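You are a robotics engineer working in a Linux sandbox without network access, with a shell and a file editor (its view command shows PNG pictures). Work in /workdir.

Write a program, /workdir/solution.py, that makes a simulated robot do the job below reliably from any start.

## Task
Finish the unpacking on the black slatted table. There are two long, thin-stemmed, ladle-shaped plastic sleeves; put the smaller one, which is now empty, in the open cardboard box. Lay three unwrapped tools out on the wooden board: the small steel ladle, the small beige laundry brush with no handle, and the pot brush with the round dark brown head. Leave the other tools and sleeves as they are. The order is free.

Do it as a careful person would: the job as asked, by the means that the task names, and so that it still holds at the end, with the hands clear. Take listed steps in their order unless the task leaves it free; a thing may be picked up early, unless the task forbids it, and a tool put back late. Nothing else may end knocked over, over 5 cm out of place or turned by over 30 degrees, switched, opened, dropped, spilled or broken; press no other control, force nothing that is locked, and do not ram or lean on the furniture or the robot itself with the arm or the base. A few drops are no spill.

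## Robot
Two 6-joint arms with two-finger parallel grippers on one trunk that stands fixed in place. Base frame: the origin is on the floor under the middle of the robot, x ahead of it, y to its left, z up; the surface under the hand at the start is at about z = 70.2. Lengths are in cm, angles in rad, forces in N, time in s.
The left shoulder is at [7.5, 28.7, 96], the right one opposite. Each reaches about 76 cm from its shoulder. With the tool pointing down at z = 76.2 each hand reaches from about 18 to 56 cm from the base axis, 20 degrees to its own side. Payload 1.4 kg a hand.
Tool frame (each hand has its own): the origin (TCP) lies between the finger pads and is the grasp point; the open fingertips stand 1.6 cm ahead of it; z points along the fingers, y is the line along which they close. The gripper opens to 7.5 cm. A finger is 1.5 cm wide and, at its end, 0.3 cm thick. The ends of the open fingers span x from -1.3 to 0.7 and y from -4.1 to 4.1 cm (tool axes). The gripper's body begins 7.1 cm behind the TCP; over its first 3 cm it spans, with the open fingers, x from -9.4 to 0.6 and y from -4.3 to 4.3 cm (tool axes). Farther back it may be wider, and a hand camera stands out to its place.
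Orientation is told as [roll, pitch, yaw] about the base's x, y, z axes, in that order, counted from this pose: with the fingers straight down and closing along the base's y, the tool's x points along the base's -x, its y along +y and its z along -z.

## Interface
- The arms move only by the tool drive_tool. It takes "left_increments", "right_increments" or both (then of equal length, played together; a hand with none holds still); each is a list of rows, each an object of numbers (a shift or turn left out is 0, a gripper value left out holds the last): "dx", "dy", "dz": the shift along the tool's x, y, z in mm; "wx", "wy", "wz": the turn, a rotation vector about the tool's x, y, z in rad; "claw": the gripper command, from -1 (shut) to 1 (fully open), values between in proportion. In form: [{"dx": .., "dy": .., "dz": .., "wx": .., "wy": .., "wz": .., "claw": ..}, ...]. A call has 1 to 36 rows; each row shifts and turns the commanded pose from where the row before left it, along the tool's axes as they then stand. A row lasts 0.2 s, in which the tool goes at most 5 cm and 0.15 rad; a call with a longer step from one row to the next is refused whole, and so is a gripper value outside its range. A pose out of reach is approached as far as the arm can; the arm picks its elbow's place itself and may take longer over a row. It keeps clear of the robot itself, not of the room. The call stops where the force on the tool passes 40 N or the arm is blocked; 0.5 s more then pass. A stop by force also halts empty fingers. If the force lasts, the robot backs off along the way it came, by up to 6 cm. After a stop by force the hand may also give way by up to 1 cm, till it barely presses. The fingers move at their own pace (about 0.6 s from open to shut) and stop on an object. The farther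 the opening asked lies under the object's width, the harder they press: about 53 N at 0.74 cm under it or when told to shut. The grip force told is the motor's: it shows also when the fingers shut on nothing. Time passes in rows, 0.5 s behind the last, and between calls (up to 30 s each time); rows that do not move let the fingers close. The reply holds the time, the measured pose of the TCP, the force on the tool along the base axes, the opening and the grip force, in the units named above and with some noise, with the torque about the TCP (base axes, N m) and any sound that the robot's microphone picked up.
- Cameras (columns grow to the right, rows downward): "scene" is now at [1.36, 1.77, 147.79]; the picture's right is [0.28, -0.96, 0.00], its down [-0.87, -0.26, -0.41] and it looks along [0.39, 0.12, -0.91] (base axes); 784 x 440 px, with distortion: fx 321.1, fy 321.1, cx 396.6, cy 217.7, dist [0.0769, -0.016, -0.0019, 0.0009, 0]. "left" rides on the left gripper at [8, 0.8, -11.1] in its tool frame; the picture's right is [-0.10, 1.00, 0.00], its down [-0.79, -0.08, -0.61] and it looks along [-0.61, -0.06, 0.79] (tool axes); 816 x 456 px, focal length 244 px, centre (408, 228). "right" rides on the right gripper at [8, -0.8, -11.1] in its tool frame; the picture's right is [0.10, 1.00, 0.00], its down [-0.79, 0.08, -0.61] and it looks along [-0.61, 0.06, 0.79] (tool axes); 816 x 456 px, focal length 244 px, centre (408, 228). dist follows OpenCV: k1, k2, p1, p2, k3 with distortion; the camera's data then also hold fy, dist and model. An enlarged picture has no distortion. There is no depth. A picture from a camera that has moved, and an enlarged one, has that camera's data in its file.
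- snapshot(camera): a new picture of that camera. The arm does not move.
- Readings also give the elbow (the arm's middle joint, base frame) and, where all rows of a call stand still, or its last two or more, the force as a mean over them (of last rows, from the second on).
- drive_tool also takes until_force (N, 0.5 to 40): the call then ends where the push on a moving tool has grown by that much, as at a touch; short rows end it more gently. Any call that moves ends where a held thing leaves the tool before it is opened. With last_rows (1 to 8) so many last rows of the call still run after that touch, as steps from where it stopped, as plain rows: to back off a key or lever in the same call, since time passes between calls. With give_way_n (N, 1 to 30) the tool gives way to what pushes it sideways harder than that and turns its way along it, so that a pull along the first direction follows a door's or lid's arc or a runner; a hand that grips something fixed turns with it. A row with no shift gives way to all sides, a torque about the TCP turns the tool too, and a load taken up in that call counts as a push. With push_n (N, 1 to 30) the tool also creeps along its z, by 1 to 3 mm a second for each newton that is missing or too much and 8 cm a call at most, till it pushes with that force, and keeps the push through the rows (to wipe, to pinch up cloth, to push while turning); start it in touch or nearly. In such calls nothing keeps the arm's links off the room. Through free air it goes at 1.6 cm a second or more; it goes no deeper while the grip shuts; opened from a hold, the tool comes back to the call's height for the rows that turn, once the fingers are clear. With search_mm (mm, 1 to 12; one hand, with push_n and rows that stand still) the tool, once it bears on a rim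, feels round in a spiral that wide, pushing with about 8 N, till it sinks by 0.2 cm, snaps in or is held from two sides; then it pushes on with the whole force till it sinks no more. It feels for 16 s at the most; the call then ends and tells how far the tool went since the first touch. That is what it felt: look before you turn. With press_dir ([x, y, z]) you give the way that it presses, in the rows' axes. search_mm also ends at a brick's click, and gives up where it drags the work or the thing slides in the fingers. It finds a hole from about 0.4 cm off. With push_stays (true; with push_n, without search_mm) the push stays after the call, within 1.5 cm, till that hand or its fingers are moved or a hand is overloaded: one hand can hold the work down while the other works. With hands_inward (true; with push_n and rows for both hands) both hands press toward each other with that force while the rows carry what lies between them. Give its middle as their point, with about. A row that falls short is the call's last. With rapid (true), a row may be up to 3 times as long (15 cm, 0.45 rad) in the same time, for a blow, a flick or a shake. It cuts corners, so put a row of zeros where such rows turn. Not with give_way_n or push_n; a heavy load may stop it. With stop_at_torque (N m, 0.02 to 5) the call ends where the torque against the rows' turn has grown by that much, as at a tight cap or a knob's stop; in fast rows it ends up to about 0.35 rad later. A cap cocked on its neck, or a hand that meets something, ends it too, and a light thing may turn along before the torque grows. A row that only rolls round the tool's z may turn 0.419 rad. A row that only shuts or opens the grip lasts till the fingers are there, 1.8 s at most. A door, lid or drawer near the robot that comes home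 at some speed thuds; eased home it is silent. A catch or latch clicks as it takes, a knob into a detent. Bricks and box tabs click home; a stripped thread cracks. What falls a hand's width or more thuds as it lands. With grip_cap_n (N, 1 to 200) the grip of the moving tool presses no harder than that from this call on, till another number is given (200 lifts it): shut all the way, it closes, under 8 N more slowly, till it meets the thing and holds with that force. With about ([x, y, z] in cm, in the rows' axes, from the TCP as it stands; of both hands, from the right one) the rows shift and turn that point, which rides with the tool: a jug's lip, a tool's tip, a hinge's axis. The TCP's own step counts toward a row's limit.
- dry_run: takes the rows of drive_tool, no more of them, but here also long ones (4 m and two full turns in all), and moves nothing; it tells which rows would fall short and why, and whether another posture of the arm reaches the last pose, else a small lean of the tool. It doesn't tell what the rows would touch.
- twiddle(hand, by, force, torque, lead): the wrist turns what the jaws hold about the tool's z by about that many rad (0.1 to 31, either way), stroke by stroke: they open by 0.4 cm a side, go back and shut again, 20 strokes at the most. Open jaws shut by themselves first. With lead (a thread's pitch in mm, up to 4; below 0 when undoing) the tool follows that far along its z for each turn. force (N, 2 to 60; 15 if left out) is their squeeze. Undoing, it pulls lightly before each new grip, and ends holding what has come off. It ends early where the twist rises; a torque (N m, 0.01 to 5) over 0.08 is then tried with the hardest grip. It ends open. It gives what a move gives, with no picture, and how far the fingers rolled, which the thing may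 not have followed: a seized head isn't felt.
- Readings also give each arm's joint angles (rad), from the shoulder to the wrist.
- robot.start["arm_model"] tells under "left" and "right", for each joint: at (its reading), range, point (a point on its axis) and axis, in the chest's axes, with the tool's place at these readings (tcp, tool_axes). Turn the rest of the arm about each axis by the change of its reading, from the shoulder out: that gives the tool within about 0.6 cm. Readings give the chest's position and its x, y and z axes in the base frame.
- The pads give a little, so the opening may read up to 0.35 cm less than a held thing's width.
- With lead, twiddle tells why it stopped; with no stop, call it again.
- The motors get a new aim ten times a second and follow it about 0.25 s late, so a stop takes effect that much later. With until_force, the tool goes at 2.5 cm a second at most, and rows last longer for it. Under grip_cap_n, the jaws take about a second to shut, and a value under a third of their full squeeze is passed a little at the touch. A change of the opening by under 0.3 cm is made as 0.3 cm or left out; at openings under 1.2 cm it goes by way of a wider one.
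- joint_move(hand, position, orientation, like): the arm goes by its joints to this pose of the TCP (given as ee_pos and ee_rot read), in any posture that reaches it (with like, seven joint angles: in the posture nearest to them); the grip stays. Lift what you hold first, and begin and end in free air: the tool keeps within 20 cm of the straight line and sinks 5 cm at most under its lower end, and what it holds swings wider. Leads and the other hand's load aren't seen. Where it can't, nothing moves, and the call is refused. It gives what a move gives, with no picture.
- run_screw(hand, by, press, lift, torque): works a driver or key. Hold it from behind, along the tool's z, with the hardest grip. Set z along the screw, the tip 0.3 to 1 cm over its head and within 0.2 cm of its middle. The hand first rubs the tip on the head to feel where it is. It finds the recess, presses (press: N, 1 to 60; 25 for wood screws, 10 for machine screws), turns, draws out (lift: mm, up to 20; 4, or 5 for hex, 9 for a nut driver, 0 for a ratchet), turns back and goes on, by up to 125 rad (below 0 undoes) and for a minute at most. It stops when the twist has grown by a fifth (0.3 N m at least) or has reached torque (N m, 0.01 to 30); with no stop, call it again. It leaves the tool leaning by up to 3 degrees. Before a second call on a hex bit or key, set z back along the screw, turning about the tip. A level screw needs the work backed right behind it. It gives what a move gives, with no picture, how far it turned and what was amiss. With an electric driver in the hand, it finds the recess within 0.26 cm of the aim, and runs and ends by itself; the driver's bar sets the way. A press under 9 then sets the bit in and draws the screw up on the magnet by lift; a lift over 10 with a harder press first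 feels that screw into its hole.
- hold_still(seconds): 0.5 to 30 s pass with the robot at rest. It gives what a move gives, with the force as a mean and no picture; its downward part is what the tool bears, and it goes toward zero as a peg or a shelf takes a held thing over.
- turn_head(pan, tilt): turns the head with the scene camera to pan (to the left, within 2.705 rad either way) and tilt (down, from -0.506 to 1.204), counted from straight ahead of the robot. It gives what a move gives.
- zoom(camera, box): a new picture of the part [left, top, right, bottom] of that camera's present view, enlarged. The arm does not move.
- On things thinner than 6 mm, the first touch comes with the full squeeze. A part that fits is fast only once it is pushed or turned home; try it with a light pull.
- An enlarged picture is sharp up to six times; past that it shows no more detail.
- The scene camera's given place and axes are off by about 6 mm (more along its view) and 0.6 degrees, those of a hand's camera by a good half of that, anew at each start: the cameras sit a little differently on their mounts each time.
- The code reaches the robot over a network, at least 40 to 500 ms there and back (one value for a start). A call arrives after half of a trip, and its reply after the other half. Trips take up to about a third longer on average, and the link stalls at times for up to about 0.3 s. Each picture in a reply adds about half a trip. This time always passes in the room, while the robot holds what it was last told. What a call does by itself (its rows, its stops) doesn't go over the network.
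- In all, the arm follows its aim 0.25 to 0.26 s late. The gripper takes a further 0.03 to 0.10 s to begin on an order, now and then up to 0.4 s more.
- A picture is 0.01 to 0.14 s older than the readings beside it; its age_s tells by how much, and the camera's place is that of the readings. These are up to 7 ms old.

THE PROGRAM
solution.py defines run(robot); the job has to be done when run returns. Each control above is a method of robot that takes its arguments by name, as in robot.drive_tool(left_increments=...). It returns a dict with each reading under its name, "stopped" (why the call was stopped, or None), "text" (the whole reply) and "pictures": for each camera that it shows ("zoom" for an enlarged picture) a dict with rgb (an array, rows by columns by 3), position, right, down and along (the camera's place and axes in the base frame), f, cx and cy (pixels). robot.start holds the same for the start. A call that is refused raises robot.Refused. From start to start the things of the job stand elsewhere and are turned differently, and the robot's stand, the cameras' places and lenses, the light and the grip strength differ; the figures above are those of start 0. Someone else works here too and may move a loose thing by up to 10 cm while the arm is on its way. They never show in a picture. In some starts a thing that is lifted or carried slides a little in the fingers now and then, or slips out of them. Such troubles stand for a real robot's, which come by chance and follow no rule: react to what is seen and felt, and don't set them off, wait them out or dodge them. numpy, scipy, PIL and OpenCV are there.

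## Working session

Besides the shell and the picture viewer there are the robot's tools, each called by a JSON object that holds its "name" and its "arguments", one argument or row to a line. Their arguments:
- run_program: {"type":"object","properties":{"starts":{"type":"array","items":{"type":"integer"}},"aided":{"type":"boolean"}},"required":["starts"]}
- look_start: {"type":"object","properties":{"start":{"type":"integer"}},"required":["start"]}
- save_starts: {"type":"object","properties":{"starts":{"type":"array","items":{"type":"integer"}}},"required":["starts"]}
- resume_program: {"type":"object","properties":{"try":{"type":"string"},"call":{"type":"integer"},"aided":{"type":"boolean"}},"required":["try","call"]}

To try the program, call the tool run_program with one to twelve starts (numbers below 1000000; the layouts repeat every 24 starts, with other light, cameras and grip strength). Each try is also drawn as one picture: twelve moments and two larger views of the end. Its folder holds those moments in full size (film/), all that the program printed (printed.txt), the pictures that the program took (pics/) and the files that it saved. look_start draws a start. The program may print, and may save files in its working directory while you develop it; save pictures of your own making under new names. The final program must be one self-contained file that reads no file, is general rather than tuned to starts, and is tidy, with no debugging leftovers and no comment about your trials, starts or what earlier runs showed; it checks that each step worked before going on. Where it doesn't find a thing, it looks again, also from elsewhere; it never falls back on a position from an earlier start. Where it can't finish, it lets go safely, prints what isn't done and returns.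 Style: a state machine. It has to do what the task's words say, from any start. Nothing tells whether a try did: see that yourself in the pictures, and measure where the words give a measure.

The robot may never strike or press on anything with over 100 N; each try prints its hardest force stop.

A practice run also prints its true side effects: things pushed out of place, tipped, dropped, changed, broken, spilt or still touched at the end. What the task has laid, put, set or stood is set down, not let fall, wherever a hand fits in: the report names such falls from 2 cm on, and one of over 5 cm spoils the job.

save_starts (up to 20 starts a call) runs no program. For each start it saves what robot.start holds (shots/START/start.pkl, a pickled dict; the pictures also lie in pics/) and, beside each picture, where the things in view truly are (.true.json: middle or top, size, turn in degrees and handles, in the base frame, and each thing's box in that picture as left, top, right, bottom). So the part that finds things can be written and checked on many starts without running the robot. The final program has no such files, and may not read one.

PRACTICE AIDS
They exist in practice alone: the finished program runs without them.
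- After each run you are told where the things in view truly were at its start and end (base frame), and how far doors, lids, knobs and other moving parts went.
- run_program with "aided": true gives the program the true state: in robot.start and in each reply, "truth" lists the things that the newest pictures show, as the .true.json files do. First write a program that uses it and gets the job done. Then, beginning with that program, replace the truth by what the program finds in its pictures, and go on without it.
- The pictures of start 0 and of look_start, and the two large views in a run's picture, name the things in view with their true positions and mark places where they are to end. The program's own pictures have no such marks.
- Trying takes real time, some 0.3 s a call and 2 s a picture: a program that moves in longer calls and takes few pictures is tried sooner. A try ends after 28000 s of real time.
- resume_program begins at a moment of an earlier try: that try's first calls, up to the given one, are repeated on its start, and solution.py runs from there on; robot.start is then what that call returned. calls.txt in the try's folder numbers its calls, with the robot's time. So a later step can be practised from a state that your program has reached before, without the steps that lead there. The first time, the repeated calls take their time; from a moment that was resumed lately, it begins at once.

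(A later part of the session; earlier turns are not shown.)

```bash
cd /workdir/dev && cat m2.py
```

```text
# ------------------------------------------------------------------ vision

def project(picture, points):
    offset = np.asarray(points, float) - picture['position']
    depth = offset @ picture['along']
    depth = np.where(depth > 0.5, depth, np.nan)
    x, y = offset @ picture['right'] / depth, offset @ picture['down'] / depth
    if picture.get('dist') is not None:
        r2 = x * x + y * y
        gain = 1 + picture['dist'][0] * r2 + picture['dist'][1] * r2 * r2
        x, y = x * gain, y * gain
    pixels = [picture['cx'] + picture['f'] * x, picture['cy'] + picture.get('fy', picture['f']) * y]
    return np.nan_to_num(np.stack(pixels, -1), nan=-1e4)


def flatten(eye, points, z):
    """Where the sight lines through the points meet the level z."""
    drop = np.maximum(eye[2] - points[..., 2:], 1)
    return eye[:2] + (points[..., :2] - eye[:2]) * (eye[2] - z) / drop


def reposed(picture, pivot, rotation, shift):
    """The same picture with its camera turned about a pivot and shifted."""
    camera = {key: rotation @ picture[key] for key in ('right', 'down', 'along')}
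    return {**picture, **camera, 'position': pivot + rotation @ (picture['position'] - pivot) + shift}


def colour_cast(rgb):
    """The camera's tint, from the dark greys that fill most of any view."""
    pixels = rgb[::4, ::4].reshape(-1, 3).astype(np.float32)
    value = pixels.mean(1)
    grey = (value > 15) & (value < 60) & (np.ptp(pixels, axis=1) < 0.35 * value)
    return np.median(pixels[grey] / value[grey, None], 0) if grey.sum() > 50 else np.ones(3, np.float32)


def looks(rgb):
    """How much each pixel looks like each material, from 0 to 1."""
    red, green, blue = np.moveaxis(rgb, -1, 0)
    value = rgb.mean(-1)
    warm = (red - blue) / (red + blue + 6)
    brown = ramp(abs(2 * green - red - blue) / (red + blue + 6), 0.24, 0.14)
    plain = ramp(warm, 0.24, 0.15)
    bright = ramp(np.log(value + 8), np.log(28), np.log(170))
    return {'wood': ramp(warm, 0.08, 0.26) * brown,
            'dark': ramp(warm, 0.15, 0.33) * brown * ramp(value, 85, 55),
            'white': ramp(value, 70, 170) * plain,
            'pale': bright * plain,
            'any': bright}


def slope(image, blur):
    """The gradient as complex numbers, about 1 long at a step from 0 to 1."""
    image = cv2.GaussianBlur(image.astype(np.float32), (0, 0), blur)
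    return (cv2.Scharr(image, -1, 1, 0) + 1j * cv2.Scharr(image, -1, 0, 1)) * np.float32(blur / 12.8)


def fill_hull(image, points, value):
    cv2.fillConvexPoly(image, cv2.convexHull(np.round(points).astype(np.int32)), value)


class Map:
    """Pictures from one viewpoint, laid flat on the level z; columns run along x, rows along y."""

    FAINTEST = {'rings': 0.1, 'lines': 0.035}    # steel has no colour of its own, only edges

    def __init__(self, pictures, low, high, z, cell):
        self.low, self.z, self.cell, self.eye = np.asarray(low, float), z, cell, pictures[0]['position']
        self.size = tuple(int(n) for n in np.ceil((high - self.low) / cell))
        xs, ys = (self.low[k] + (np.arange(2 * self.size[k]) - 0.5) * cell / 2 for k in (0, 1))
        grid = np.stack(np.broadcast_arrays(xs[None], ys[:, None], z), -1)
        self.fine = np.zeros(grid.shape, np.float32)
        seen = np.zeros(grid.shape[:2], bool)
        for picture in pictures:
            pixels = project(picture, grid).astype(np.float32)
            shown = cv2.remap(picture['clear'], pixels, None, cv2.INTER_LINEAR) == 255
            self.fine[shown] = cv2.remap(picture['rgb'], pixels, None, cv2.INTER_LINEAR)[shown] / picture['cast']
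            seen |= shown
        if self.eye[2] > PLATE[2]:
            seen &= (abs(flatten(self.eye, grid, PLATE[2])) > np.add(PLATE[:2], 0.5)).any(-1)
        self.seen = cv2.erode(seen[::2, ::2].astype(np.float32), np.ones((3, 3)))
        self.rgb = self.shrink(self.fine)
        self.looks = looks(self.rgb)

    def shrink(self, image):
        return cv2.resize(image, self.size, interpolation=cv2.INTER_AREA)

    def cells(self, points):
        return (flatten(self.eye, points, self.z) - self.low) / self.cell

    def edges(self, look, blur):
        """Edge directions at even strength; doubled in angle where either side may be the brighter."""
        if look in self.looks:
            step = slope(self.looks[look], blur)
            return step * self.seen / np.hypot(abs(step), 0.12)
        step = slope(np.log(self.fine.max(-1) + 12), 0.6) ** 2
        real, imaginary, energy = (cv2.GaussianBlur(self.shrink(k), (0, 0), 0.6 * blur)
                                   for k in (step.real, step.imag, abs(step)))
        return (real + 1j * imaginary) * self.seen / (energy + self.FAINTEST[look] ** 2)

    def stencils(self, name, pose):
        """The thing's silhouette for each of its looks, and the cell in them that marks its place."""
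        outlines = [(look, self.cells(pose.outward(points))) for look, points in MODELS[name].parts]
        origin = np.round((pose.at[:2] - self.low) / self.cell)
        every = np.vstack([outline for _, outline in outlines] + [origin])
        corner = np.floor(every.min(0)) - 5
        size = tuple(int(n) for n in np.ceil(every.max(0)) + 5 - corner)
        masks = {look: np.zeros((4 * size[1], 4 * size[0]), np.float32) for look, _ in outlines}
        for look, outline in outlines:
            fill_hull(masks[look], (outline - corner) * 4 + 1.5, 1.0)
        masks = {look: cv2.resize(mask, size, interpolation=cv2.INTER_AREA) for look, mask in masks.items()}
        return masks, tuple(int(n) for n in origin - corner)

    def likeness(self, name, pose, edges, blur):
        """How well the silhouette fits with the thing shifted to each cell, from 0 to 1."""
        masks, anchor = self.stencils(name, pose)

        def overlap(image, stencil):
            return cv2.filter2D(image, -1, stencil, anchor=anchor, borderType=cv2.BORDER_CONSTANT)

        score = 1
        for look, mask in masks.items():
            if look == 'rings':
                mask = ramp(cv2.distanceTransform(np.uint8(mask > 0.3), cv2.DIST_L2, 5) * self.cell, 0, 1.3)
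            rim = slope(mask, blur)
            length = abs(rim)
            if look in self.looks:
                shown = np.maximum(overlap(self.seen, mask), 0.5 * mask.sum())
                score = score * ramp(overlap(self.looks[look] * self.seen, mask) / shown, 0, MODELS[name].fill)
            else:
                rim = rim * rim / (length + 1e-6)
            fit = overlap(edges[look].real, rim.real) + overlap(edges[look].imag, rim.imag)
            shown = np.maximum(overlap(self.seen, length), (0.45 if look == 'lines' else 0.7) * length.sum())
            score = score * np.maximum(fit, 0) / shown
        return score ** (1 / len(masks))

    def match(self, name, guess, yaws, reach, count=1, blur=1.0):
        """The best fitting poses within reach of a guess, as (score, pose)."""
        edges = {look: self.edges(look, blur) for look, _ in MODELS[name].parts}
        scores = np.array([self.likeness(name, guess._replace(yaw=yaw), edges, blur) for yaw in yaws])
        origin = np.round((guess.at[:2] - self.low) / self.cell)
        dy, dx = (np.indices(scores.shape[1:]) - origin[::-1, None, None]) * self.cell
        best = np.where(np.hypot(dx, dy) <= reach, scores.max(0), -1)
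        found = []
        for _ in range(count):
            k = np.unravel_index(best.argmax(), best.shape)
            yaw = wrap(yaws[scores[:, k[0], k[1]].argmax()])
            found.append((float(best[k]), guess._replace(x=guess.x + dx[k], y=guess.y + dy[k], yaw=yaw)))
            best[np.hypot(dx - dx[k], dy - dy[k]) < 4] = -1
        return found


def corners_of(name):
    return np.vstack([points for _, points in MODELS[name].parts])


def map_around(pictures, name, pose, margin, cell):
    points = pose.outward(corners_of(name))
    z = points[:, 2].mean()
    outline = np.vstack([flatten(pictures[0]['position'], points, z), pose.at[:2]])
    low, high = np.maximum(outline.min(0), pose.at[:2] - 35), np.minimum(outline.max(0), pose.at[:2] + 35)
    return Map(pictures, low - margin, high + margin, z, cell)


def refine(pictures, name, pose):
    """The best fit close to a pose, as (score, pose)."""
    scale = 1.5 if name in ('board', 'box') else 1
    spread = {'laundry brush': 3, 'cup': 0}.get(name, 1)
    for cell, reach, blur, turns in ((0.25, 2.5, 1, range(-12, 13, 3)), (0.1, 0.6, 1.5, range(-3, 4))):
        view = map_around(pictures, name, pose, reach + 3, cell * scale)
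        yaws = np.unique(pose.yaw + np.radians(turns) * spread)
        score, pose = view.match(name, pose, yaws, reach, blur=blur)[0]
    return score, pose


def hunt(pictures, name, guess, reach):
    """The likeliest poses, turned any way, within reach of a guess."""
    model = MODELS[name]
    view = map_around(pictures, name, guess, reach + 8, model.cell)
    yaws = np.arange(0, model.period, 0.35 if name == 'laundry brush' else 0.105)
    return [pose for _, pose in view.match(name, guess, yaws, reach, count=4)]


def white_in_box(pictures, box):
    """The area of white that shows in the box's mouth: the soft sleeve, however it has folded."""
    rim = box.outward(oblong(BOX[2], BOX[0] - 0.5, BOX[1] - 0.5))
    if pictures[0]['position'][2] < rim[0, 2] + 10:
        return 0.0
    view = Map(pictures, rim[:, :2].min(0), rim[:, :2].max(0), rim[0, 2], 0.3)
    mouth = np.zeros_like(view.seen)
    fill_hull(mouth, view.cells(rim), 1.0)
    return ((view.looks['white'] > 0.25) * view.seen * mouth).sum() * view.cell ** 2


def sample(image, pixels):
    return map_coordinates(image, [pixels[..., 1], pixels[..., 0]], order=1)


def warmth(picture):
    rgb = cv2.GaussianBlur(picture['rgb'] / picture['cast'], (0, 0), 0.7)
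    return (rgb[..., 0] - rgb[..., 2]) / 60


def outline_edges(picture, name, pose, search):
    """Points on a thing's outline (in its own frame), the pixels within `search` of each where it
    really ends, and the outline's normals there."""
    found = []
    for look, corners in MODELS[name].parts:
        outline = project(picture, pose.outward(corners)).astype(np.float32)
        order = cv2.convexHull(outline, returnPoints=False)[:, 0]
        order = np.r_[order, order[0]]
        along = np.r_[0, np.cumsum(np.linalg.norm(np.diff(outline[order], axis=0), axis=1))]
        points = np.column_stack([np.interp(np.linspace(0, along[-1], 120, endpoint=False), along, column)
                                  for column in corners[order].T])
        pixels = project(picture, pose.outward(points))
        normals = (np.roll(pixels, -1, 0) - np.roll(pixels, 1, 0)) @ [[0, -1], [1, 0]]
        normals /= np.linalg.norm(normals, axis=1, keepdims=True) + 1e-9
        lines = pixels[:, None] + np.arange(-search, search + 0.1, 0.25)[:, None] * normals[:, None]
        image = warmth(picture) if look == 'wood' else cv2.GaussianBlur(
            looks(cv2.blur(picture['rgb'] / picture['cast'], (3, 3)))[look], (0, 0), 0.8)
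        fall = -np.gradient(sample(image, lines), axis=1)
        good = sample(picture['clear'], lines).all(1) & (fall.max(1) > 0.02)
        found.append((points[good], lines[np.arange(len(lines)), fall.argmax(1)][good], normals[good]))
    return [np.vstack(column) for column in zip(*found)]


def edge_misfits(picture, pose, edges, search):
    """How far the outline lies from the edges found, with strays counting for little."""
    points, pixels, normals = edges
    off = ((project(picture, pose.outward(points)) - pixels) * normals).sum(1)
    return np.sign(off) * search / 12 * np.sqrt(np.log1p((4 * off / search) ** 2))


def fit_in_space(picture, name, pose, expected):
    """Fit a thing's height and tilt as well as its place, to one picture from close by."""
    spread = np.array([2, 2, 0.1, 0.8, 0.06])
    for search in (24, 16, 16, 10, 10, 6, 4):
        edges = outline_edges(picture, name, pose, search)
        pose = Pose(*least_squares(lambda values: np.r_[edge_misfits(picture, Pose(*values), edges, search),
                                                        (values - expected) / spread], pose, x_scale=spread).x)
    return pose


def midway_of_fingers(picture, frame, opening):
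    """How far to the side the middle between the fingertips shows against wood; 0 if it doesn't."""
    ys = np.arange(0, opening / 2 + 1, 0.02)
    ends = []
    for side in (1, -1):
        line = frame[0] + np.column_stack([0 * ys - 0.6, side * ys, 0 * ys + 1.6]) @ frame[1].T
        profile = sample(warmth(picture), project(picture, line))
        wood = np.median(profile[ys < opening / 2 - 0.8])
        ends.append(ys[np.argmax(profile < wood / 2)] if wood > 0.2 else 0)
    return (ends[0] - ends[1]) / 2 if abs(sum(ends) - opening) < 0.8 else 0.0
```

```bash
cd /workdir/dev && cat m3.py
```

```text
# ------------------------------------------------------------------ the robot

FREE_PACE, LADEN_PACE, FINE_PACE, CREEP_PACE = 3.2, 1.5, 0.8, 0.1    # cm a row


class Interrupted(Exception):
    """A move was stopped, or a step turned out not to have worked."""


class Arm:
    """One arm: its kinematics, the offset between its readings and its real hand, and its moves.

    Joint frames (`read`, `aim`, `forward`) are in the robot's own reckoning; all others are real.
    """

    LINKS = (26.4, 25.22, 7.39)
    STRAIGHT = 0.2403                           # the elbow's reading with the arm stretched
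    TCP = np.array([4.4, 0.0, 16.65])           # from the wrist, in tool axes
    LOW = np.array([-2.5, -1.5, 0.38, -1.5, -1.45, -2.02])
    HIGH = np.array([2.5, 2.0, 3.0, 1.5, 1.45, 2.02])

    def __init__(self, robot, hand):
        self.robot, self.hand = robot, hand
        self.side = 1 if hand == 'left' else -1
        self.shoulder = np.array([6.0, 30.0 * self.side, 96.0])
        self.twist = np.zeros(3)                # how the hand is really turned, in the wrist's axes
        self.shift = np.array([0, 0, -0.35])    # and how it is really shifted
        self.mount = 0.0                        # how far sideways its camera really sits
        self.top_pace = FREE_PACE
        self.note(robot.start)
        self.aim = self.read

    def note(self, reply):
        rotation = Rotation.from_euler('xyz', reply[self.hand + '_ee_rot']).as_matrix()
        self.read = np.array(reply[self.hand + '_ee_pos'], float), rotation @ FINGERS_DOWN
        self.opening = reply[self.hand + '_opening']

    # -- kinematics

    def forward(self, joints):
        swing, shoulder, elbow, wrist, sideways, roll = joints
        out = level(swing)
        tilts = shoulder, shoulder + elbow - self.STRAIGHT, shoulder + elbow + wrist
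        links = sum(n * (np.sin(t) * out + np.cos(t) * UP) for n, t in zip(self.LINKS, tilts))
        axes = turn([0, 0, swing]) @ turn([0, tilts[2], 0]) @ turn([-sideways, 0, 0]) @ turn([0, 0, roll])
        return self.shoulder + 2 * out + links + axes @ self.TCP, axes

    def inverse(self, frame):
        """The joints for a frame, the elbow stretched at most, and the reach that is to spare."""
        upper, fore, last = self.LINKS
        wrist = frame[0] - frame[1] @ self.TCP - self.shoulder
        swing = np.arctan2(wrist[1], wrist[0])
        axes = turn([0, 0, -swing]) @ frame[1]
        tilt = np.arctan2(axes[0, 2], axes[2, 2]) % (2 * np.pi)
        sideways = np.arcsin(np.clip(axes[1, 2], -1, 1))
        out, up = np.hypot(*wrist[:2]) - 2 - last * np.sin(tilt), wrist[2] - last * np.cos(tilt)
        span = np.hypot(out, up)
        cosine = (span ** 2 - upper ** 2 - fore ** 2) / (2 * upper * fore)
        bend = np.arccos(np.clip(cosine, -1, np.cos(self.LOW[2] - self.STRAIGHT)))
        shoulder = np.arctan2(out, up) - np.arctan2(fore * np.sin(bend), upper + fore * np.cos(bend))
        elbow = bend + self.STRAIGHT
        roll = np.arctan2(axes[1, 0], axes[1, 1])
        return np.array([swing, shoulder, elbow, tilt - shoulder - elbow, sideways, roll]), upper + fore - span

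    def nearest(self, frame):
        return np.clip(self.inverse(frame)[0], self.LOW, self.HIGH)

    def skew(self, frame, twist):
        return turn(turn([0, 0, -self.inverse(frame)[0][5]]) @ twist)

    def real(self, frame):
        return frame[0] + self.shift, frame[1] @ self.skew(frame, self.twist)

    def reckoned(self, frame):
        return frame[0] - self.shift, frame[1] @ self.skew(frame, -self.twist)

    @property
    def frame(self):
        return self.real(self.read)

    def ease(self, frame):
        """How comfortably the hand reaches a frame: 1 with room to spare, 0 at a limit."""
        joints, spare = self.inverse(self.reckoned(frame))
        leeway = np.minimum(self.HIGH - joints, joints - self.LOW)
        leeway[2] = self.HIGH[2] - joints[2]
        return min(1.0, spare / 2.0, (leeway.min() - 0.05) / 0.2)

    def stance(self, swing):
        """The joints with the hand held high over the table."""
        return np.array([swing, 0, 1.7, 1.1, 0, 0])

    # -- moves

    def drive(self, rows, **options):
        for k in range(0, len(rows), 36):
            reply = self.robot.drive_tool(**{self.hand + '_increments': rows[k:k + 36]}, **options)
            self.note(reply)
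            if reply['stopped'] or np.linalg.norm(self.read[0] - self.aim[0]) > 6 and k + 36 >= len(rows):
                self.aim = self.read
                raise Interrupted((reply['stopped'] or 'the arm fell short').split(' (the')[0])

    def follow(self, path, pace=FREE_PACE):
        """Go through a list of joint positions at about `pace` cm a row."""
        path = np.array([self.nearest(self.aim)] + list(path))
        frames = [self.forward(joints) for joints in path]
        lengths = [max(np.linalg.norm(b[0] - a[0]), 30 * np.linalg.norm(turn_between(a[1], b[1])), 20 * step)
                   for a, b, step in zip(frames, frames[1:], abs(np.diff(path, axis=0)).max(1))]
        along = np.cumsum([0] + lengths)
        count = int(along[-1] / min(pace, self.top_pace) * 1.2) + 1
        even = np.arange(1, count + 1) / count
        rows = []
        for s in along[-1] * (even - 0.2 * np.sin(2 * np.pi * even) / (2 * np.pi)):
            goal = self.forward([np.interp(s, along, column) for column in path.T])
            step = [*self.aim[1].T @ (goal[0] - self.aim[0]) * 10, *turn_between(self.aim[1], goal[1])]
            rows.append(dict(zip(('dx', 'dy', 'dz', 'wx', 'wy', 'wz'), map(float, step))))
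            self.aim = goal
        self.drive(rows)

    def line(self, start, shift, rotation=(0, 0, 0)):
        """The joints along a straight move from a joint frame, as far as the arm reaches."""
        count = int(max(np.linalg.norm(shift), 15 * np.linalg.norm(rotation))) + 1
        return [self.nearest((start[0] + np.multiply(shift, s), turn(np.multiply(rotation, s)) @ start[1]))
                for s in np.arange(1, count + 1) / count]

    def nudge(self, shift, rotation=(0, 0, 0)):
        self.follow(self.line(self.aim, shift, rotation), FINE_PACE)

    def settle(self, goal, tries=3, within=0.15, firm=99.0):
        """Bring the hand to a nearby frame, making up for the joints' give; `firm` limits each step down."""
        for _ in range(tries):
            position, axes = self.frame
            shift, rotation = goal[0] - position, axes @ turn_between(axes, goal[1])
            if max(np.linalg.norm(shift), 8 * np.linalg.norm(rotation)) < within:
                break
            shift[2] = max(shift[2], -firm)
            self.nudge(shift, rotation)

    def open(self, width):
        self.drive([{'claw': float(np.clip(width / 3.75 - 1, -1, 1))}])

    def shut(self, force):
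        self.drive([{'claw': -1.0}] * 3, grip_cap_n=force)

    def unfold(self):
        """Rise from a low posture by the robot's own planner, which knows its body."""
        self.aim = self.forward(self.stance(self.inverse(self.read)[0][0]))
        orientation = Rotation.from_matrix(self.aim[1] @ FINGERS_DOWN).as_euler('xyz')
        self.note(self.robot.joint_move(hand=self.hand, position=self.aim[0].tolist(),
                                        orientation=orientation.tolist()))

    # -- camera

    def raw_picture(self):
        picture = camera_picture(self.robot.snapshot(camera=self.hand), self.hand)
        picture['cast'] = colour_cast(picture['rgb'])
        half = self.opening / 2
        body = [(x, y, z) for x in (0.6, -4) for y in (-5.5, 5.5) for z in (-6.6, -12)]
        fingers = [[(0.5, s * half, 1.7), (0.5, s * (half + 0.5), 1.7), (-1.4, s * (half - 0.2), 1.7),
                    (0.7, s * (half + 3.2), -6.2), (0.7, s * (half - 0.2), -7), (-6, s * (half - 0.2), -6)]
                   for s in (1, -1)]
        for piece in [body] + fingers:
            fill_hull(picture['clear'], project(picture, self.read[0] + np.array(piece) @ self.read[1].T), 0)
        return picture

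    def corrected(self, picture, read):
        position, axes = self.real(read)
        return reposed(picture, read[0], axes @ read[1].T, position - read[0] + self.mount * axes[:, 1])

    def picture(self):
        return self.corrected(self.raw_picture(), self.read)


def camera_picture(reply, key):
    picture = dict(reply['pictures'][key])
    picture.update({k: np.array(picture[k], float) for k in ('position', 'right', 'down', 'along')})
    picture['clear'] = np.full(picture['rgb'].shape[:2], 255, np.uint8)
    return picture


class Head:
    """The scene camera and the offset of its mount."""

    TILT = 1.0

    def __init__(self, robot):
        self.robot = robot
        self.offset = np.zeros(6)    # shift and turn, along the picture's right, down and view
        self.pan = self.wide = None

    def face(self, pan):
        self.pan = float(pan)
        self.robot.turn_head(pan=self.pan, tilt=self.TILT)

    def raw_overview(self):
        self.wide = camera_picture(self.robot.snapshot(camera='scene'), 'scene')
        self.wide['cast'] = colour_cast(self.wide['rgb'])
        return self.wide

    def raw_close_up(self, point):
        size = np.array(self.wide['rgb'].shape[1::-1])
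        box = size * 0.88 * self.wide['f'] / size[0]
        corner = np.clip(project(self.wide, point) - box / 2, 0, size - box)
        reply = self.robot.zoom(camera='scene', box=[int(n) for n in (*corner, *corner + box)])
        return {**camera_picture(reply, 'zoom'), 'cast': self.wide['cast']}

    def corrected(self, picture):
        axes = np.column_stack([self.wide[k] for k in ('right', 'down', 'along')])
        return reposed(picture, picture['position'], turn(axes @ self.offset[3:]), axes @ self.offset[:3])

    def close_up(self, point):
        return self.corrected(self.raw_close_up(point))

    def pictures(self):
        """The whole view, and the reachable part of it enlarged."""
        overview = self.corrected(self.raw_overview())
        tiles = [turn([0, 0, self.pan]) @ [x, y, TABLE] for x in (70, 36) for y in (23, -19)]
        return [overview] + [self.close_up(point) for point in tiles]


def calibrate(head, arms, poses, shots):
    """Find the offsets of the head camera and the hands that make all their pictures agree.

    `poses` holds the board and the box; each shot is (owner, name, raw picture, arm reading, pose
    as first seen in it). Returns the poses that go with the offsets.
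    """
    spread = np.r_[0.35, 0.35, 0.7, [0.007] * 3, np.tile([0.3, 0.3, 0.3, 0.05, 0.05, 0.05], 2), [30.0] * 6]
    start = np.r_[np.zeros(6), np.tile([0, 0, -0.35, 0, 0, 0], 2), np.ravel([p[:3] for p in poses.values()])]

    def adopt(values):
        head.offset = values[:6]
        for arm, own in zip(arms, values[6:18].reshape(2, 6)):
            arm.shift, arm.twist = own[:3], own[3:]
        pictures = [head.corrected(picture) if owner is head else owner.corrected(picture, read)
                    for owner, _, picture, read, _ in shots]
        return pictures, {name: Pose(*place) for name, place in zip(poses, values[18:].reshape(2, 3))}

    def misfits(values, edges):
        pictures, places = adopt(values)
        off = [edge_misfits(picture, places[shot[1]], own, search) for picture, shot, own in zip(pictures, shots, edges)]
        return np.concatenate(off + [(values - start) / spread])

    values = start
    for search in (18, 10, 5, 3):
        pictures, places = adopt(values)
        edges = [outline_edges(picture, name, first if values is start else places[name], search)
                 for picture, (_, name, _, _, first) in zip(pictures, shots)]
        values = least_squares(misfits, values, args=(edges,), x_scale=np.minimum(spread, 0.3)).x
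    return adopt(values)[1]
```

```bash
cd /workdir/dev && cat m4.py
```

```text
# ------------------------------------------------------------------ what is where

class World:
    """The poses of the known things, and a map of everything else on the table."""

    ROBOT = np.array(row_of_posts((PLATE[0] - 1, -41), (PLATE[0] - 1, 41), 1, PLATE[2] + 0.5)
                     + [(0, y, 15, PLATE[2] + 0.5) for y in (-27, -14, 0, 14, 27)]
                     + [(6, y, 6.5, 125) for y in (-30, 30)] + [(0, 0, 6, 160)], float)

    def __init__(self):
        self.poses = {}
        self.clutter = np.zeros((0, 4))
        self.table = self.bare = None

    def support(self, pose):
        """The height of what lies under a place: the board, the box's floor or the table."""
        for name, size, height in (('board', BOARD, BOARD_TOP), ('box', BOX, BOX_FLOOR)):
            if name in self.poses and (abs(self.poses[name].inward(pose.at)[:2]) < size[:2]).all():
                return height
        return TABLE

    def restings(self, eye, name, pose):
        """The ways a thing could lie that would be seen where this pose is."""
        if name not in GRIPS:
            return [pose]
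        ways = []
        for way in [dict(z=self.support(pose), pitch=0.0)] + [PROPPED] * (name == 'pot brush'):
            x, y = flatten(eye, pose.at + 1.5 * UP, way['z'] + 1.5)
            ways.append(pose._replace(x=x, y=y, **way))
        return ways

    def best_of(self, pictures, name, guesses):
        eye = pictures[0]['position']
        fits = [refine(pictures, name, way) for guess in guesses for way in self.restings(eye, name, guess)]
        return max(fits, key=lambda fit: fit[0])

    def find(self, pictures, name, around=None, reach=14.0, lenience=0.0):
        """Look where the thing was last, then all round; note and return its pose, or None."""
        if name == 'sleeve' and white_in_box(pictures, self.poses['box']) > 8:
            self.poses[name] = self.poses['box']._replace(z=BOX_FLOOR)
            return self.poses[name]
        sure = MODELS[name].sure - lenience
        last = self.poses.get(name)
        score, pose = self.best_of(pictures, name, [last]) if last else (0, None)
        if score < sure + 0.08:
            guess = around or last
            guesses = [guess] + [guess._replace(**PROPPED)] * (name == 'pot brush' and not guess.pitch)
            others = [other for guess in guesses for other in hunt(pictures, name, guess, reach)]
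            score, pose = max((score, pose), self.best_of(pictures, name, others), key=lambda fit: fit[0])
        if score < sure:
            return None
        self.poses[name] = pose
        return pose

    def map_table(self, pictures, middle):
        """Tell the bare black table from whatever else shows besides the known things."""
        view = self.table = Map(pictures, middle.at[:2] - 60, middle.at[:2] + 60, TABLE + 0.8, 0.4)
        value = view.rgb.max(-1)
        busy = np.uint8(value > max(60, 2.3 * np.percentile(value[view.seen > 0], 20)))
        busy = cv2.morphologyEx(busy, cv2.MORPH_OPEN, np.ones((3, 3)))
        known, hidden = np.zeros_like(busy), np.uint8(view.seen == 0)
        for name, pose in self.poses.items():
            for _, points in MODELS[name].parts:
                fill_hull(hidden if name in ('box', 'cup') else known, view.cells(pose.outward(points)), 1)
        busy[cv2.dilate(known | hidden, np.ones((5, 5))) > 0] = 0
        rows, columns = np.nonzero(busy[::2, ::2])
        places = view.low + np.column_stack([columns, rows]) * 2 * view.cell
        self.clutter = np.column_stack([places, np.tile([0.4, TABLE + 2.2], (len(places), 1))])
        self.bare = cv2.distanceTransform(1 - (busy | hidden), cv2.DIST_L2, 5) * view.cell

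    def obstacles(self, without=None):
        known = [posts_of(name, pose) for name, pose in self.poses.items() if name != without]
        return np.vstack([self.ROBOT, self.clutter] + known)

    def elbow_room(self, name, places):
        """For rows of x, y, yaw: how much bare table would be left all round the thing lying there."""
        posts = np.array(MODELS[name].posts)
        discs = spread_out(posts, places)
        cells = (discs - self.table.low) / self.table.cell
        bare = self.bare.copy()
        for other, pose in self.poses.items():
            if other != name:
                cover = np.ones(bare.shape, np.uint8)
                for x, y, radius, _ in posts_of(other, pose):
                    centre = np.round(((x, y) - self.table.low) / self.table.cell).astype(int)
                    cv2.circle(cover, tuple(centre.tolist()), round(radius / self.table.cell), 0, -1)
                bare = np.minimum(bare, cv2.distanceTransform(cover, cv2.DIST_L2, 5) * self.table.cell)
        return (map_coordinates(bare, [cells[..., 1], cells[..., 0]], order=1) - posts[:, 2]).min(-1)

    def in_place(self, name):
        pose = self.poses.get(name)
        if pose is None:
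            return False
        if name == 'sleeve':
            return pose.z == BOX_FLOOR
        earlier = [other for other in TOOLS[:TOOLS.index(name)] if self.in_place(other)]
        return (inset(name, pose, self.poses['board'], BOARD) > -1.2
                and all(gap(posts_of(name, pose), posts_of(o, self.poses[o])) > -1.0 for o in earlier))


def spread_out(posts, places):
    """The middles of a thing's posts for each row of x, y, yaw."""
    turned = (posts[:, 0] + 1j * posts[:, 1]) * np.exp(1j * places[..., 2:3])
    return np.stack([places[..., :1] + turned.real, places[..., 1:2] + turned.imag], -1)


# ------------------------------------------------------------------ planning

# A hold: the arm, where along the thing it grips, its heading from the thing's axis, and its lean.
Hold = namedtuple('Hold', 'arm place heading lean')
Plan = namedtuple('Plan', 'merit name hold target drag', defaults=(False,))
LEANS = np.radians([-20, -10, 0, 10, 20, 28, 35, 41, 46, 50, 54])
FEASIBLE = 0.1
DRAG_HEIGHT, DRAG_OPENING = 4.1, 3.2


def hold_frame(name, pose, hold, drag=False):
    height = DRAG_HEIGHT if drag else GRIPS[name].height
    return pose.outward([hold.place, 0, height]), tool_axes(pose.yaw + hold.heading, hold.lean)


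def hand_pucks(frame, opening):
    """The hand as upright cylinders: rows of x, y, radius, bottom, and the clearance wanted."""
    half = opening / 2
    pair = [(0.3, half + 0.1, 1.2, 0.45, 1), (-0.9, half + 0.1, 1.2, 0.45, 1),
            (-0.5, half + 0.3, -2, 1, 1.5), (-2.2, half + 0.3, -2, 1, 1.5),
            (-1, half + 1, -5.5, 1.7, 2), (-4.5, half + 1, -5.5, 1.7, 2),
            (-1.6, 3.2, -9, 2.3, 2.5), (-7.2, 3.2, -9, 2.3, 2.5)]
    single = [(-4.4, 0, -14, 4, 3), (-4.4, 0, -21, 4.5, 3), (-9, 0, -19, 3.5, 3),
              (3.5, 0, -11.1, 1, 3), (8, 0, -11.1, 1.8, 3)]
    balls = np.array([(x, s * y, z, r, want) for x, y, z, r, want in pair for s in (1, -1)] + single)
    centres = frame[0] + balls[:, :3] @ frame[1].T
    bottoms = centres[:, 2] - balls[:, 3]
    bottoms[:4] += 0.8    # the fingertips are meant to come close to what a thing lies on
    return np.column_stack([centres[:, :2], balls[:, 3], bottoms, balls[:, 4]])


def load_pucks(name, pose):
    posts = np.array(MODELS[name].posts, float)
    bottoms = pose.outward(posts[:, :3] * [1, 1, 0])
    return np.column_stack([bottoms[:, :2], posts[:, 2], bottoms[:, 2] - GRIPS[name].droop,
                            np.full(len(posts), 3)])


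def room(pucks, posts):
    """The least clearance, as a share of what is wanted; heights are known twice as well as places."""
    near = posts[np.hypot(*(posts[:, :2] - pucks[0, :2]).T) < 26 + posts[:, 2]]
    beside = cdist(pucks[:, :2], near[:, :2]) - pucks[:, 2:3] - near[:, 2]
    clearance = np.maximum(beside, 2 * (pucks[:, 3:4] - near[:, 3])).min(1, initial=99)
    return (np.minimum(clearance, 2 * (pucks[:, 3] - TABLE)) / pucks[:, 4]).min()


class Planner:
    """Chooses how to move one thing in the world as it now stands."""

    def __init__(self, world, arms, name):
        self.world, self.arms, self.name = world, arms, name
        self.grip = GRIPS[name]
        self.posts = world.obstacles(without=name)
        self.targets = self.places_in_box() if name == 'sleeve' else self.places_on_board()

    def comfort(self, arm, frame, opening):
        ease = arm.ease(frame)
        return min(ease, room(hand_pucks(frame, opening), self.posts)) if ease > 0 else ease

    def holds(self, pose):
        """The feasible ways to take the thing, as (comfort, flaw, hold), best first."""
        found, own = [], posts_of(self.name, pose)
        for arm, place, skew, flip, lean in product(self.arms, self.grip.places, self.grip.skews, (0, np.pi), LEANS):
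            hold = Hold(arm, place, skew + flip, lean)
            frame = hold_frame(self.name, pose, hold)
            comfort = self.comfort(arm, frame, self.grip.opening)
            if comfort > FEASIBLE and room(hand_pucks(frame, 0)[-2:], own) > FEASIBLE:
                flaw = 0.1 * self.grip.places.index(place) + 1.5 * abs(skew) + 0.25 * abs(lean - 0.15)
                found.append((comfort, flaw, hold))
        return sorted(found, key=lambda option: option[1] - option[0])

    def pair_up(self, pose, holds, targets):
        """The best plan from some holds and some (worth, target), or None."""
        best = None
        for (comfort, flaw, hold), (worth, target) in product(holds, targets):
            if best and comfort - flaw + worth <= best.merit:
                continue
            frame = ride(hold_frame(self.name, pose, hold), pose, target)
            least = min(comfort, self.comfort(hold.arm, frame, self.grip.release - 0.5))
            if least > FEASIBLE and (not best or least - flaw + worth > best.merit):
                best = Plan(least - flaw + worth, self.name, hold, target)
        return best

    def places_in_box(self):
        box, found = self.world.poses['box'], []
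        for x, y, skew, flip in product((0, -1.5, 1.5, -2.8, 2.8), (0, -2, 2), (0, -0.25, 0.25), (0, np.pi)):
            target = Pose(*box.outward([x, y, 0])[:2], box.yaw + skew + flip, BOX_FLOOR)
            spare = inset(self.name, target, box, BOX)
            if spare > 1.2:
                found += [(0.1 * (min(spare, 3.5) - 3.5) - 0.3 * abs(pitch), target._replace(pitch=pitch))
                          for pitch in (0, -0.2, 0.2, -0.4, 0.4)]
        return sorted(found, key=lambda option: -option[0])

    def places_on_board(self):
        """Places for this tool that leave the most room for all three, by many random climbs at once."""
        board, poses = self.world.poses['board'], self.world.poses
        rng, count = np.random.default_rng(0), 160
        places, strides = {}, {}
        for name in TOOLS:
            yaw = poses[name].yaw - board.yaw if name in poses else 0.0
            if name != self.name and self.world.in_place(name):
                places[name], strides[name] = np.tile([*board.inward(poses[name].at)[:2], yaw], (count, 1)), 0
            elif name == 'laundry brush':
                places[name], strides[name] = rng.uniform(-1, 1, (count, 3)) * [8, 4, np.pi], [1, 1, 0]
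            else:
                along = [0, 0, np.round(wrap(yaw) / np.pi) * np.pi]
                places[name], strides[name] = rng.uniform(-1, 1, (count, 3)) * [2, 5, 0.3] + along, [1, 1, 0.08]
        posts = {name: np.array(MODELS[name].posts) for name in TOOLS}

        def slack(places):
            discs = {name: spread_out(posts[name], places[name]) for name in TOOLS}
            gaps = [((BOARD[:2] - abs(discs[name])).min(-1) - posts[name][:, 2]).min(-1) + 0.3 for name in TOOLS]
            for a, b in zip(TOOLS, TOOLS[1:] + TOOLS[:1]):
                apart = np.linalg.norm(discs[a][:, :, None] - discs[b][:, None], axis=-1)
                gaps.append((apart - posts[a][:, 2:3] - posts[b][:, 2]).min((1, 2)))
            return -np.log(np.exp(-3 * np.array(gaps)).sum(0)) / 3

        value = slack(places)
        for stride in np.geomspace(1.5, 0.08, 250):
            tried = {name: places[name] + stride * rng.normal(size=(count, 3)) * strides[name] for name in TOOLS}
            new = slack(tried)
            for name in TOOLS:
                places[name][new > value] = tried[name][new > value]
            value = np.maximum(value, new)
        return [(0.7 * (value[k] - value.max()),
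                 Pose(*board.outward([*places[self.name][k, :2], 0])[:2],
                      board.yaw + places[self.name][k, 2], BOARD_TOP))
                for k in np.argsort(-value)[:80] if value[k] > value.max() - 1.2]

    def direct(self, pose):
        return self.pair_up(pose, self.holds(pose)[:24], self.targets)

    def bare_spots(self, yaws, cost):
        """Poses on bare table, cheapest first; cost takes rows of x, y, yaw."""
        places = np.array(list(product(range(10, 75, 2), range(-75, 76, 2), yaws)), float)
        spare = self.world.elbow_room(self.name, places)
        places, spare = places[spare > 1.5], spare[spare > 1.5]
        costs = cost(places) - 0.2 * np.minimum(spare, 4)
        return [(-costs[k], Pose(*places[k])) for k in np.argsort(costs)]

    def first_that_helps(self, plans):
        """Of plans that end on the table, an early one from which the thing can go straight to its place."""
        pairs = ((plan, self.direct(plan.target)) for plan in islice(filter(None, plans), 40))
        helpful = islice((pair for pair in pairs if pair[1]), 6)
        return max(helpful, key=lambda pair: pair[0].merit + pair[1].merit, default=(None,))[0]

    def relay(self, pose, holds):
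        """Put the thing down where it can be taken anew, by the other hand if need be."""
        home = self.world.poses['box' if self.name == 'sleeve' else 'board']
        spots = self.bare_spots(np.arange(0, 2 * np.pi, np.pi / 12),
                                lambda p: 0.01 * np.hypot(p[:, 0] - home.x, p[:, 1] - home.y)
                                + 0.3 * abs(wrap(p[:, 2] - home.yaw, np.pi)))
        plans = (self.pair_up(pose, holds[:6], [spot]) for spot in spots[:1500] if spot[1].distance(pose) > 3)
        return self.first_that_helps(plan for plan in plans if plan and plan.merit - spots[0][0] > -0.3)

    def drag_to(self, pose, spot):
        path = [Pose(*place) for place in np.linspace(pose[:3], spot[:3], 6)]
        spare = self.world.elbow_room(self.name, np.array(path)[:, :3])
        if spare[1:].min() < min(1.0, spare[0]):
            return None
        best = None
        for arm, slant, lean in product(self.arms, (0, -0.35, 0.35), LEANS[4:9]):
            heading = np.arctan2(*(path[2].at - arm.shoulder)[1::-1]) + slant - path[2].yaw
            hold = Hold(arm, 0, heading, lean)
            if arm.ease(hold_frame(self.name, pose, hold, True)) > FEASIBLE:
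                comfort = min(self.comfort(arm, hold_frame(self.name, p, hold, True), DRAG_OPENING) for p in path)
                merit = comfort - 0.2 * (abs(slant) + lean)
                if comfort > 0.4 and (not best or merit > best.merit):
                    best = Plan(merit, self.name, hold, spot, True)
        return best

    def drag(self, pose):
        """Draw the flat brush under the fingertips to where they can get round it."""
        spots = self.bare_spots(pose.yaw + np.array([0, -0.35, 0.35, -0.7, 0.7]),
                                lambda p: 0.04 * np.hypot(p[:, 0] - pose.x, p[:, 1] - pose.y)
                                + 0.3 * abs(p[:, 2] - pose.yaw))
        handy = (spot for _, spot in spots[:1500] if spot.distance(pose) > 3 and any(
            arm.ease(moved(hold_frame(self.name, spot, Hold(arm, 0, flip, lean)), 2 * level(spot.yaw + flip))) == 1
            for arm, flip, lean in product(self.arms, (0, np.pi), LEANS[2:7:2])))
        return self.first_that_helps(self.drag_to(pose, spot) for spot in handy)

    def plan(self):
        pose = self.world.poses[self.name]
        holds = self.holds(pose)
        direct = self.pair_up(pose, holds[:24], self.targets)
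        if self.name == 'laundry brush' and pose.z == TABLE and not (direct and direct.merit > 0.25):
            return self.drag(pose) or direct or self.relay(pose, holds)
        return direct or self.relay(pose, holds)


def route(world, arm, goal, load=None):
    """Joints up, across and down to a frame, as low as clears everything; load is (name, pose, frame)."""
    posts = world.obstacles(without=load and load[0])
    goal, best = arm.reckoned(goal), None

    def clearance(joints):
        frame = arm.real(arm.forward(joints))
        pucks = hand_pucks(frame, arm.opening) - [0, 0, 0, 1, 0]
        if load:
            name, pose, taken = load
            carried = load_pucks(name, pose)
            points = frame[0] + (carried[:, [0, 1, 3]] - taken[0]) @ taken[1] @ frame[1].T
            pucks = np.vstack([pucks, np.column_stack([points[:, :2], carried[:, 2], points[:, 2], carried[:, 4]])])
        pucks[:, 4] = 4.5
        return room(pucks, posts)

    for height in range(81, 100, 3):
        rise = arm.line(arm.aim, UP * max(0, height - arm.aim[0][2]))
        fall = arm.line(goal, UP * max(0, height - goal[0][2]))[::-1] + [arm.nearest(goal)]
        across = list(np.linspace(rise[-1], fall[0], 25))
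        least = min(map(clearance, across))
        if not best or least > best[0]:
            best = least, rise + across + fall
        if least >= 1:
            break
    return best[1]
```

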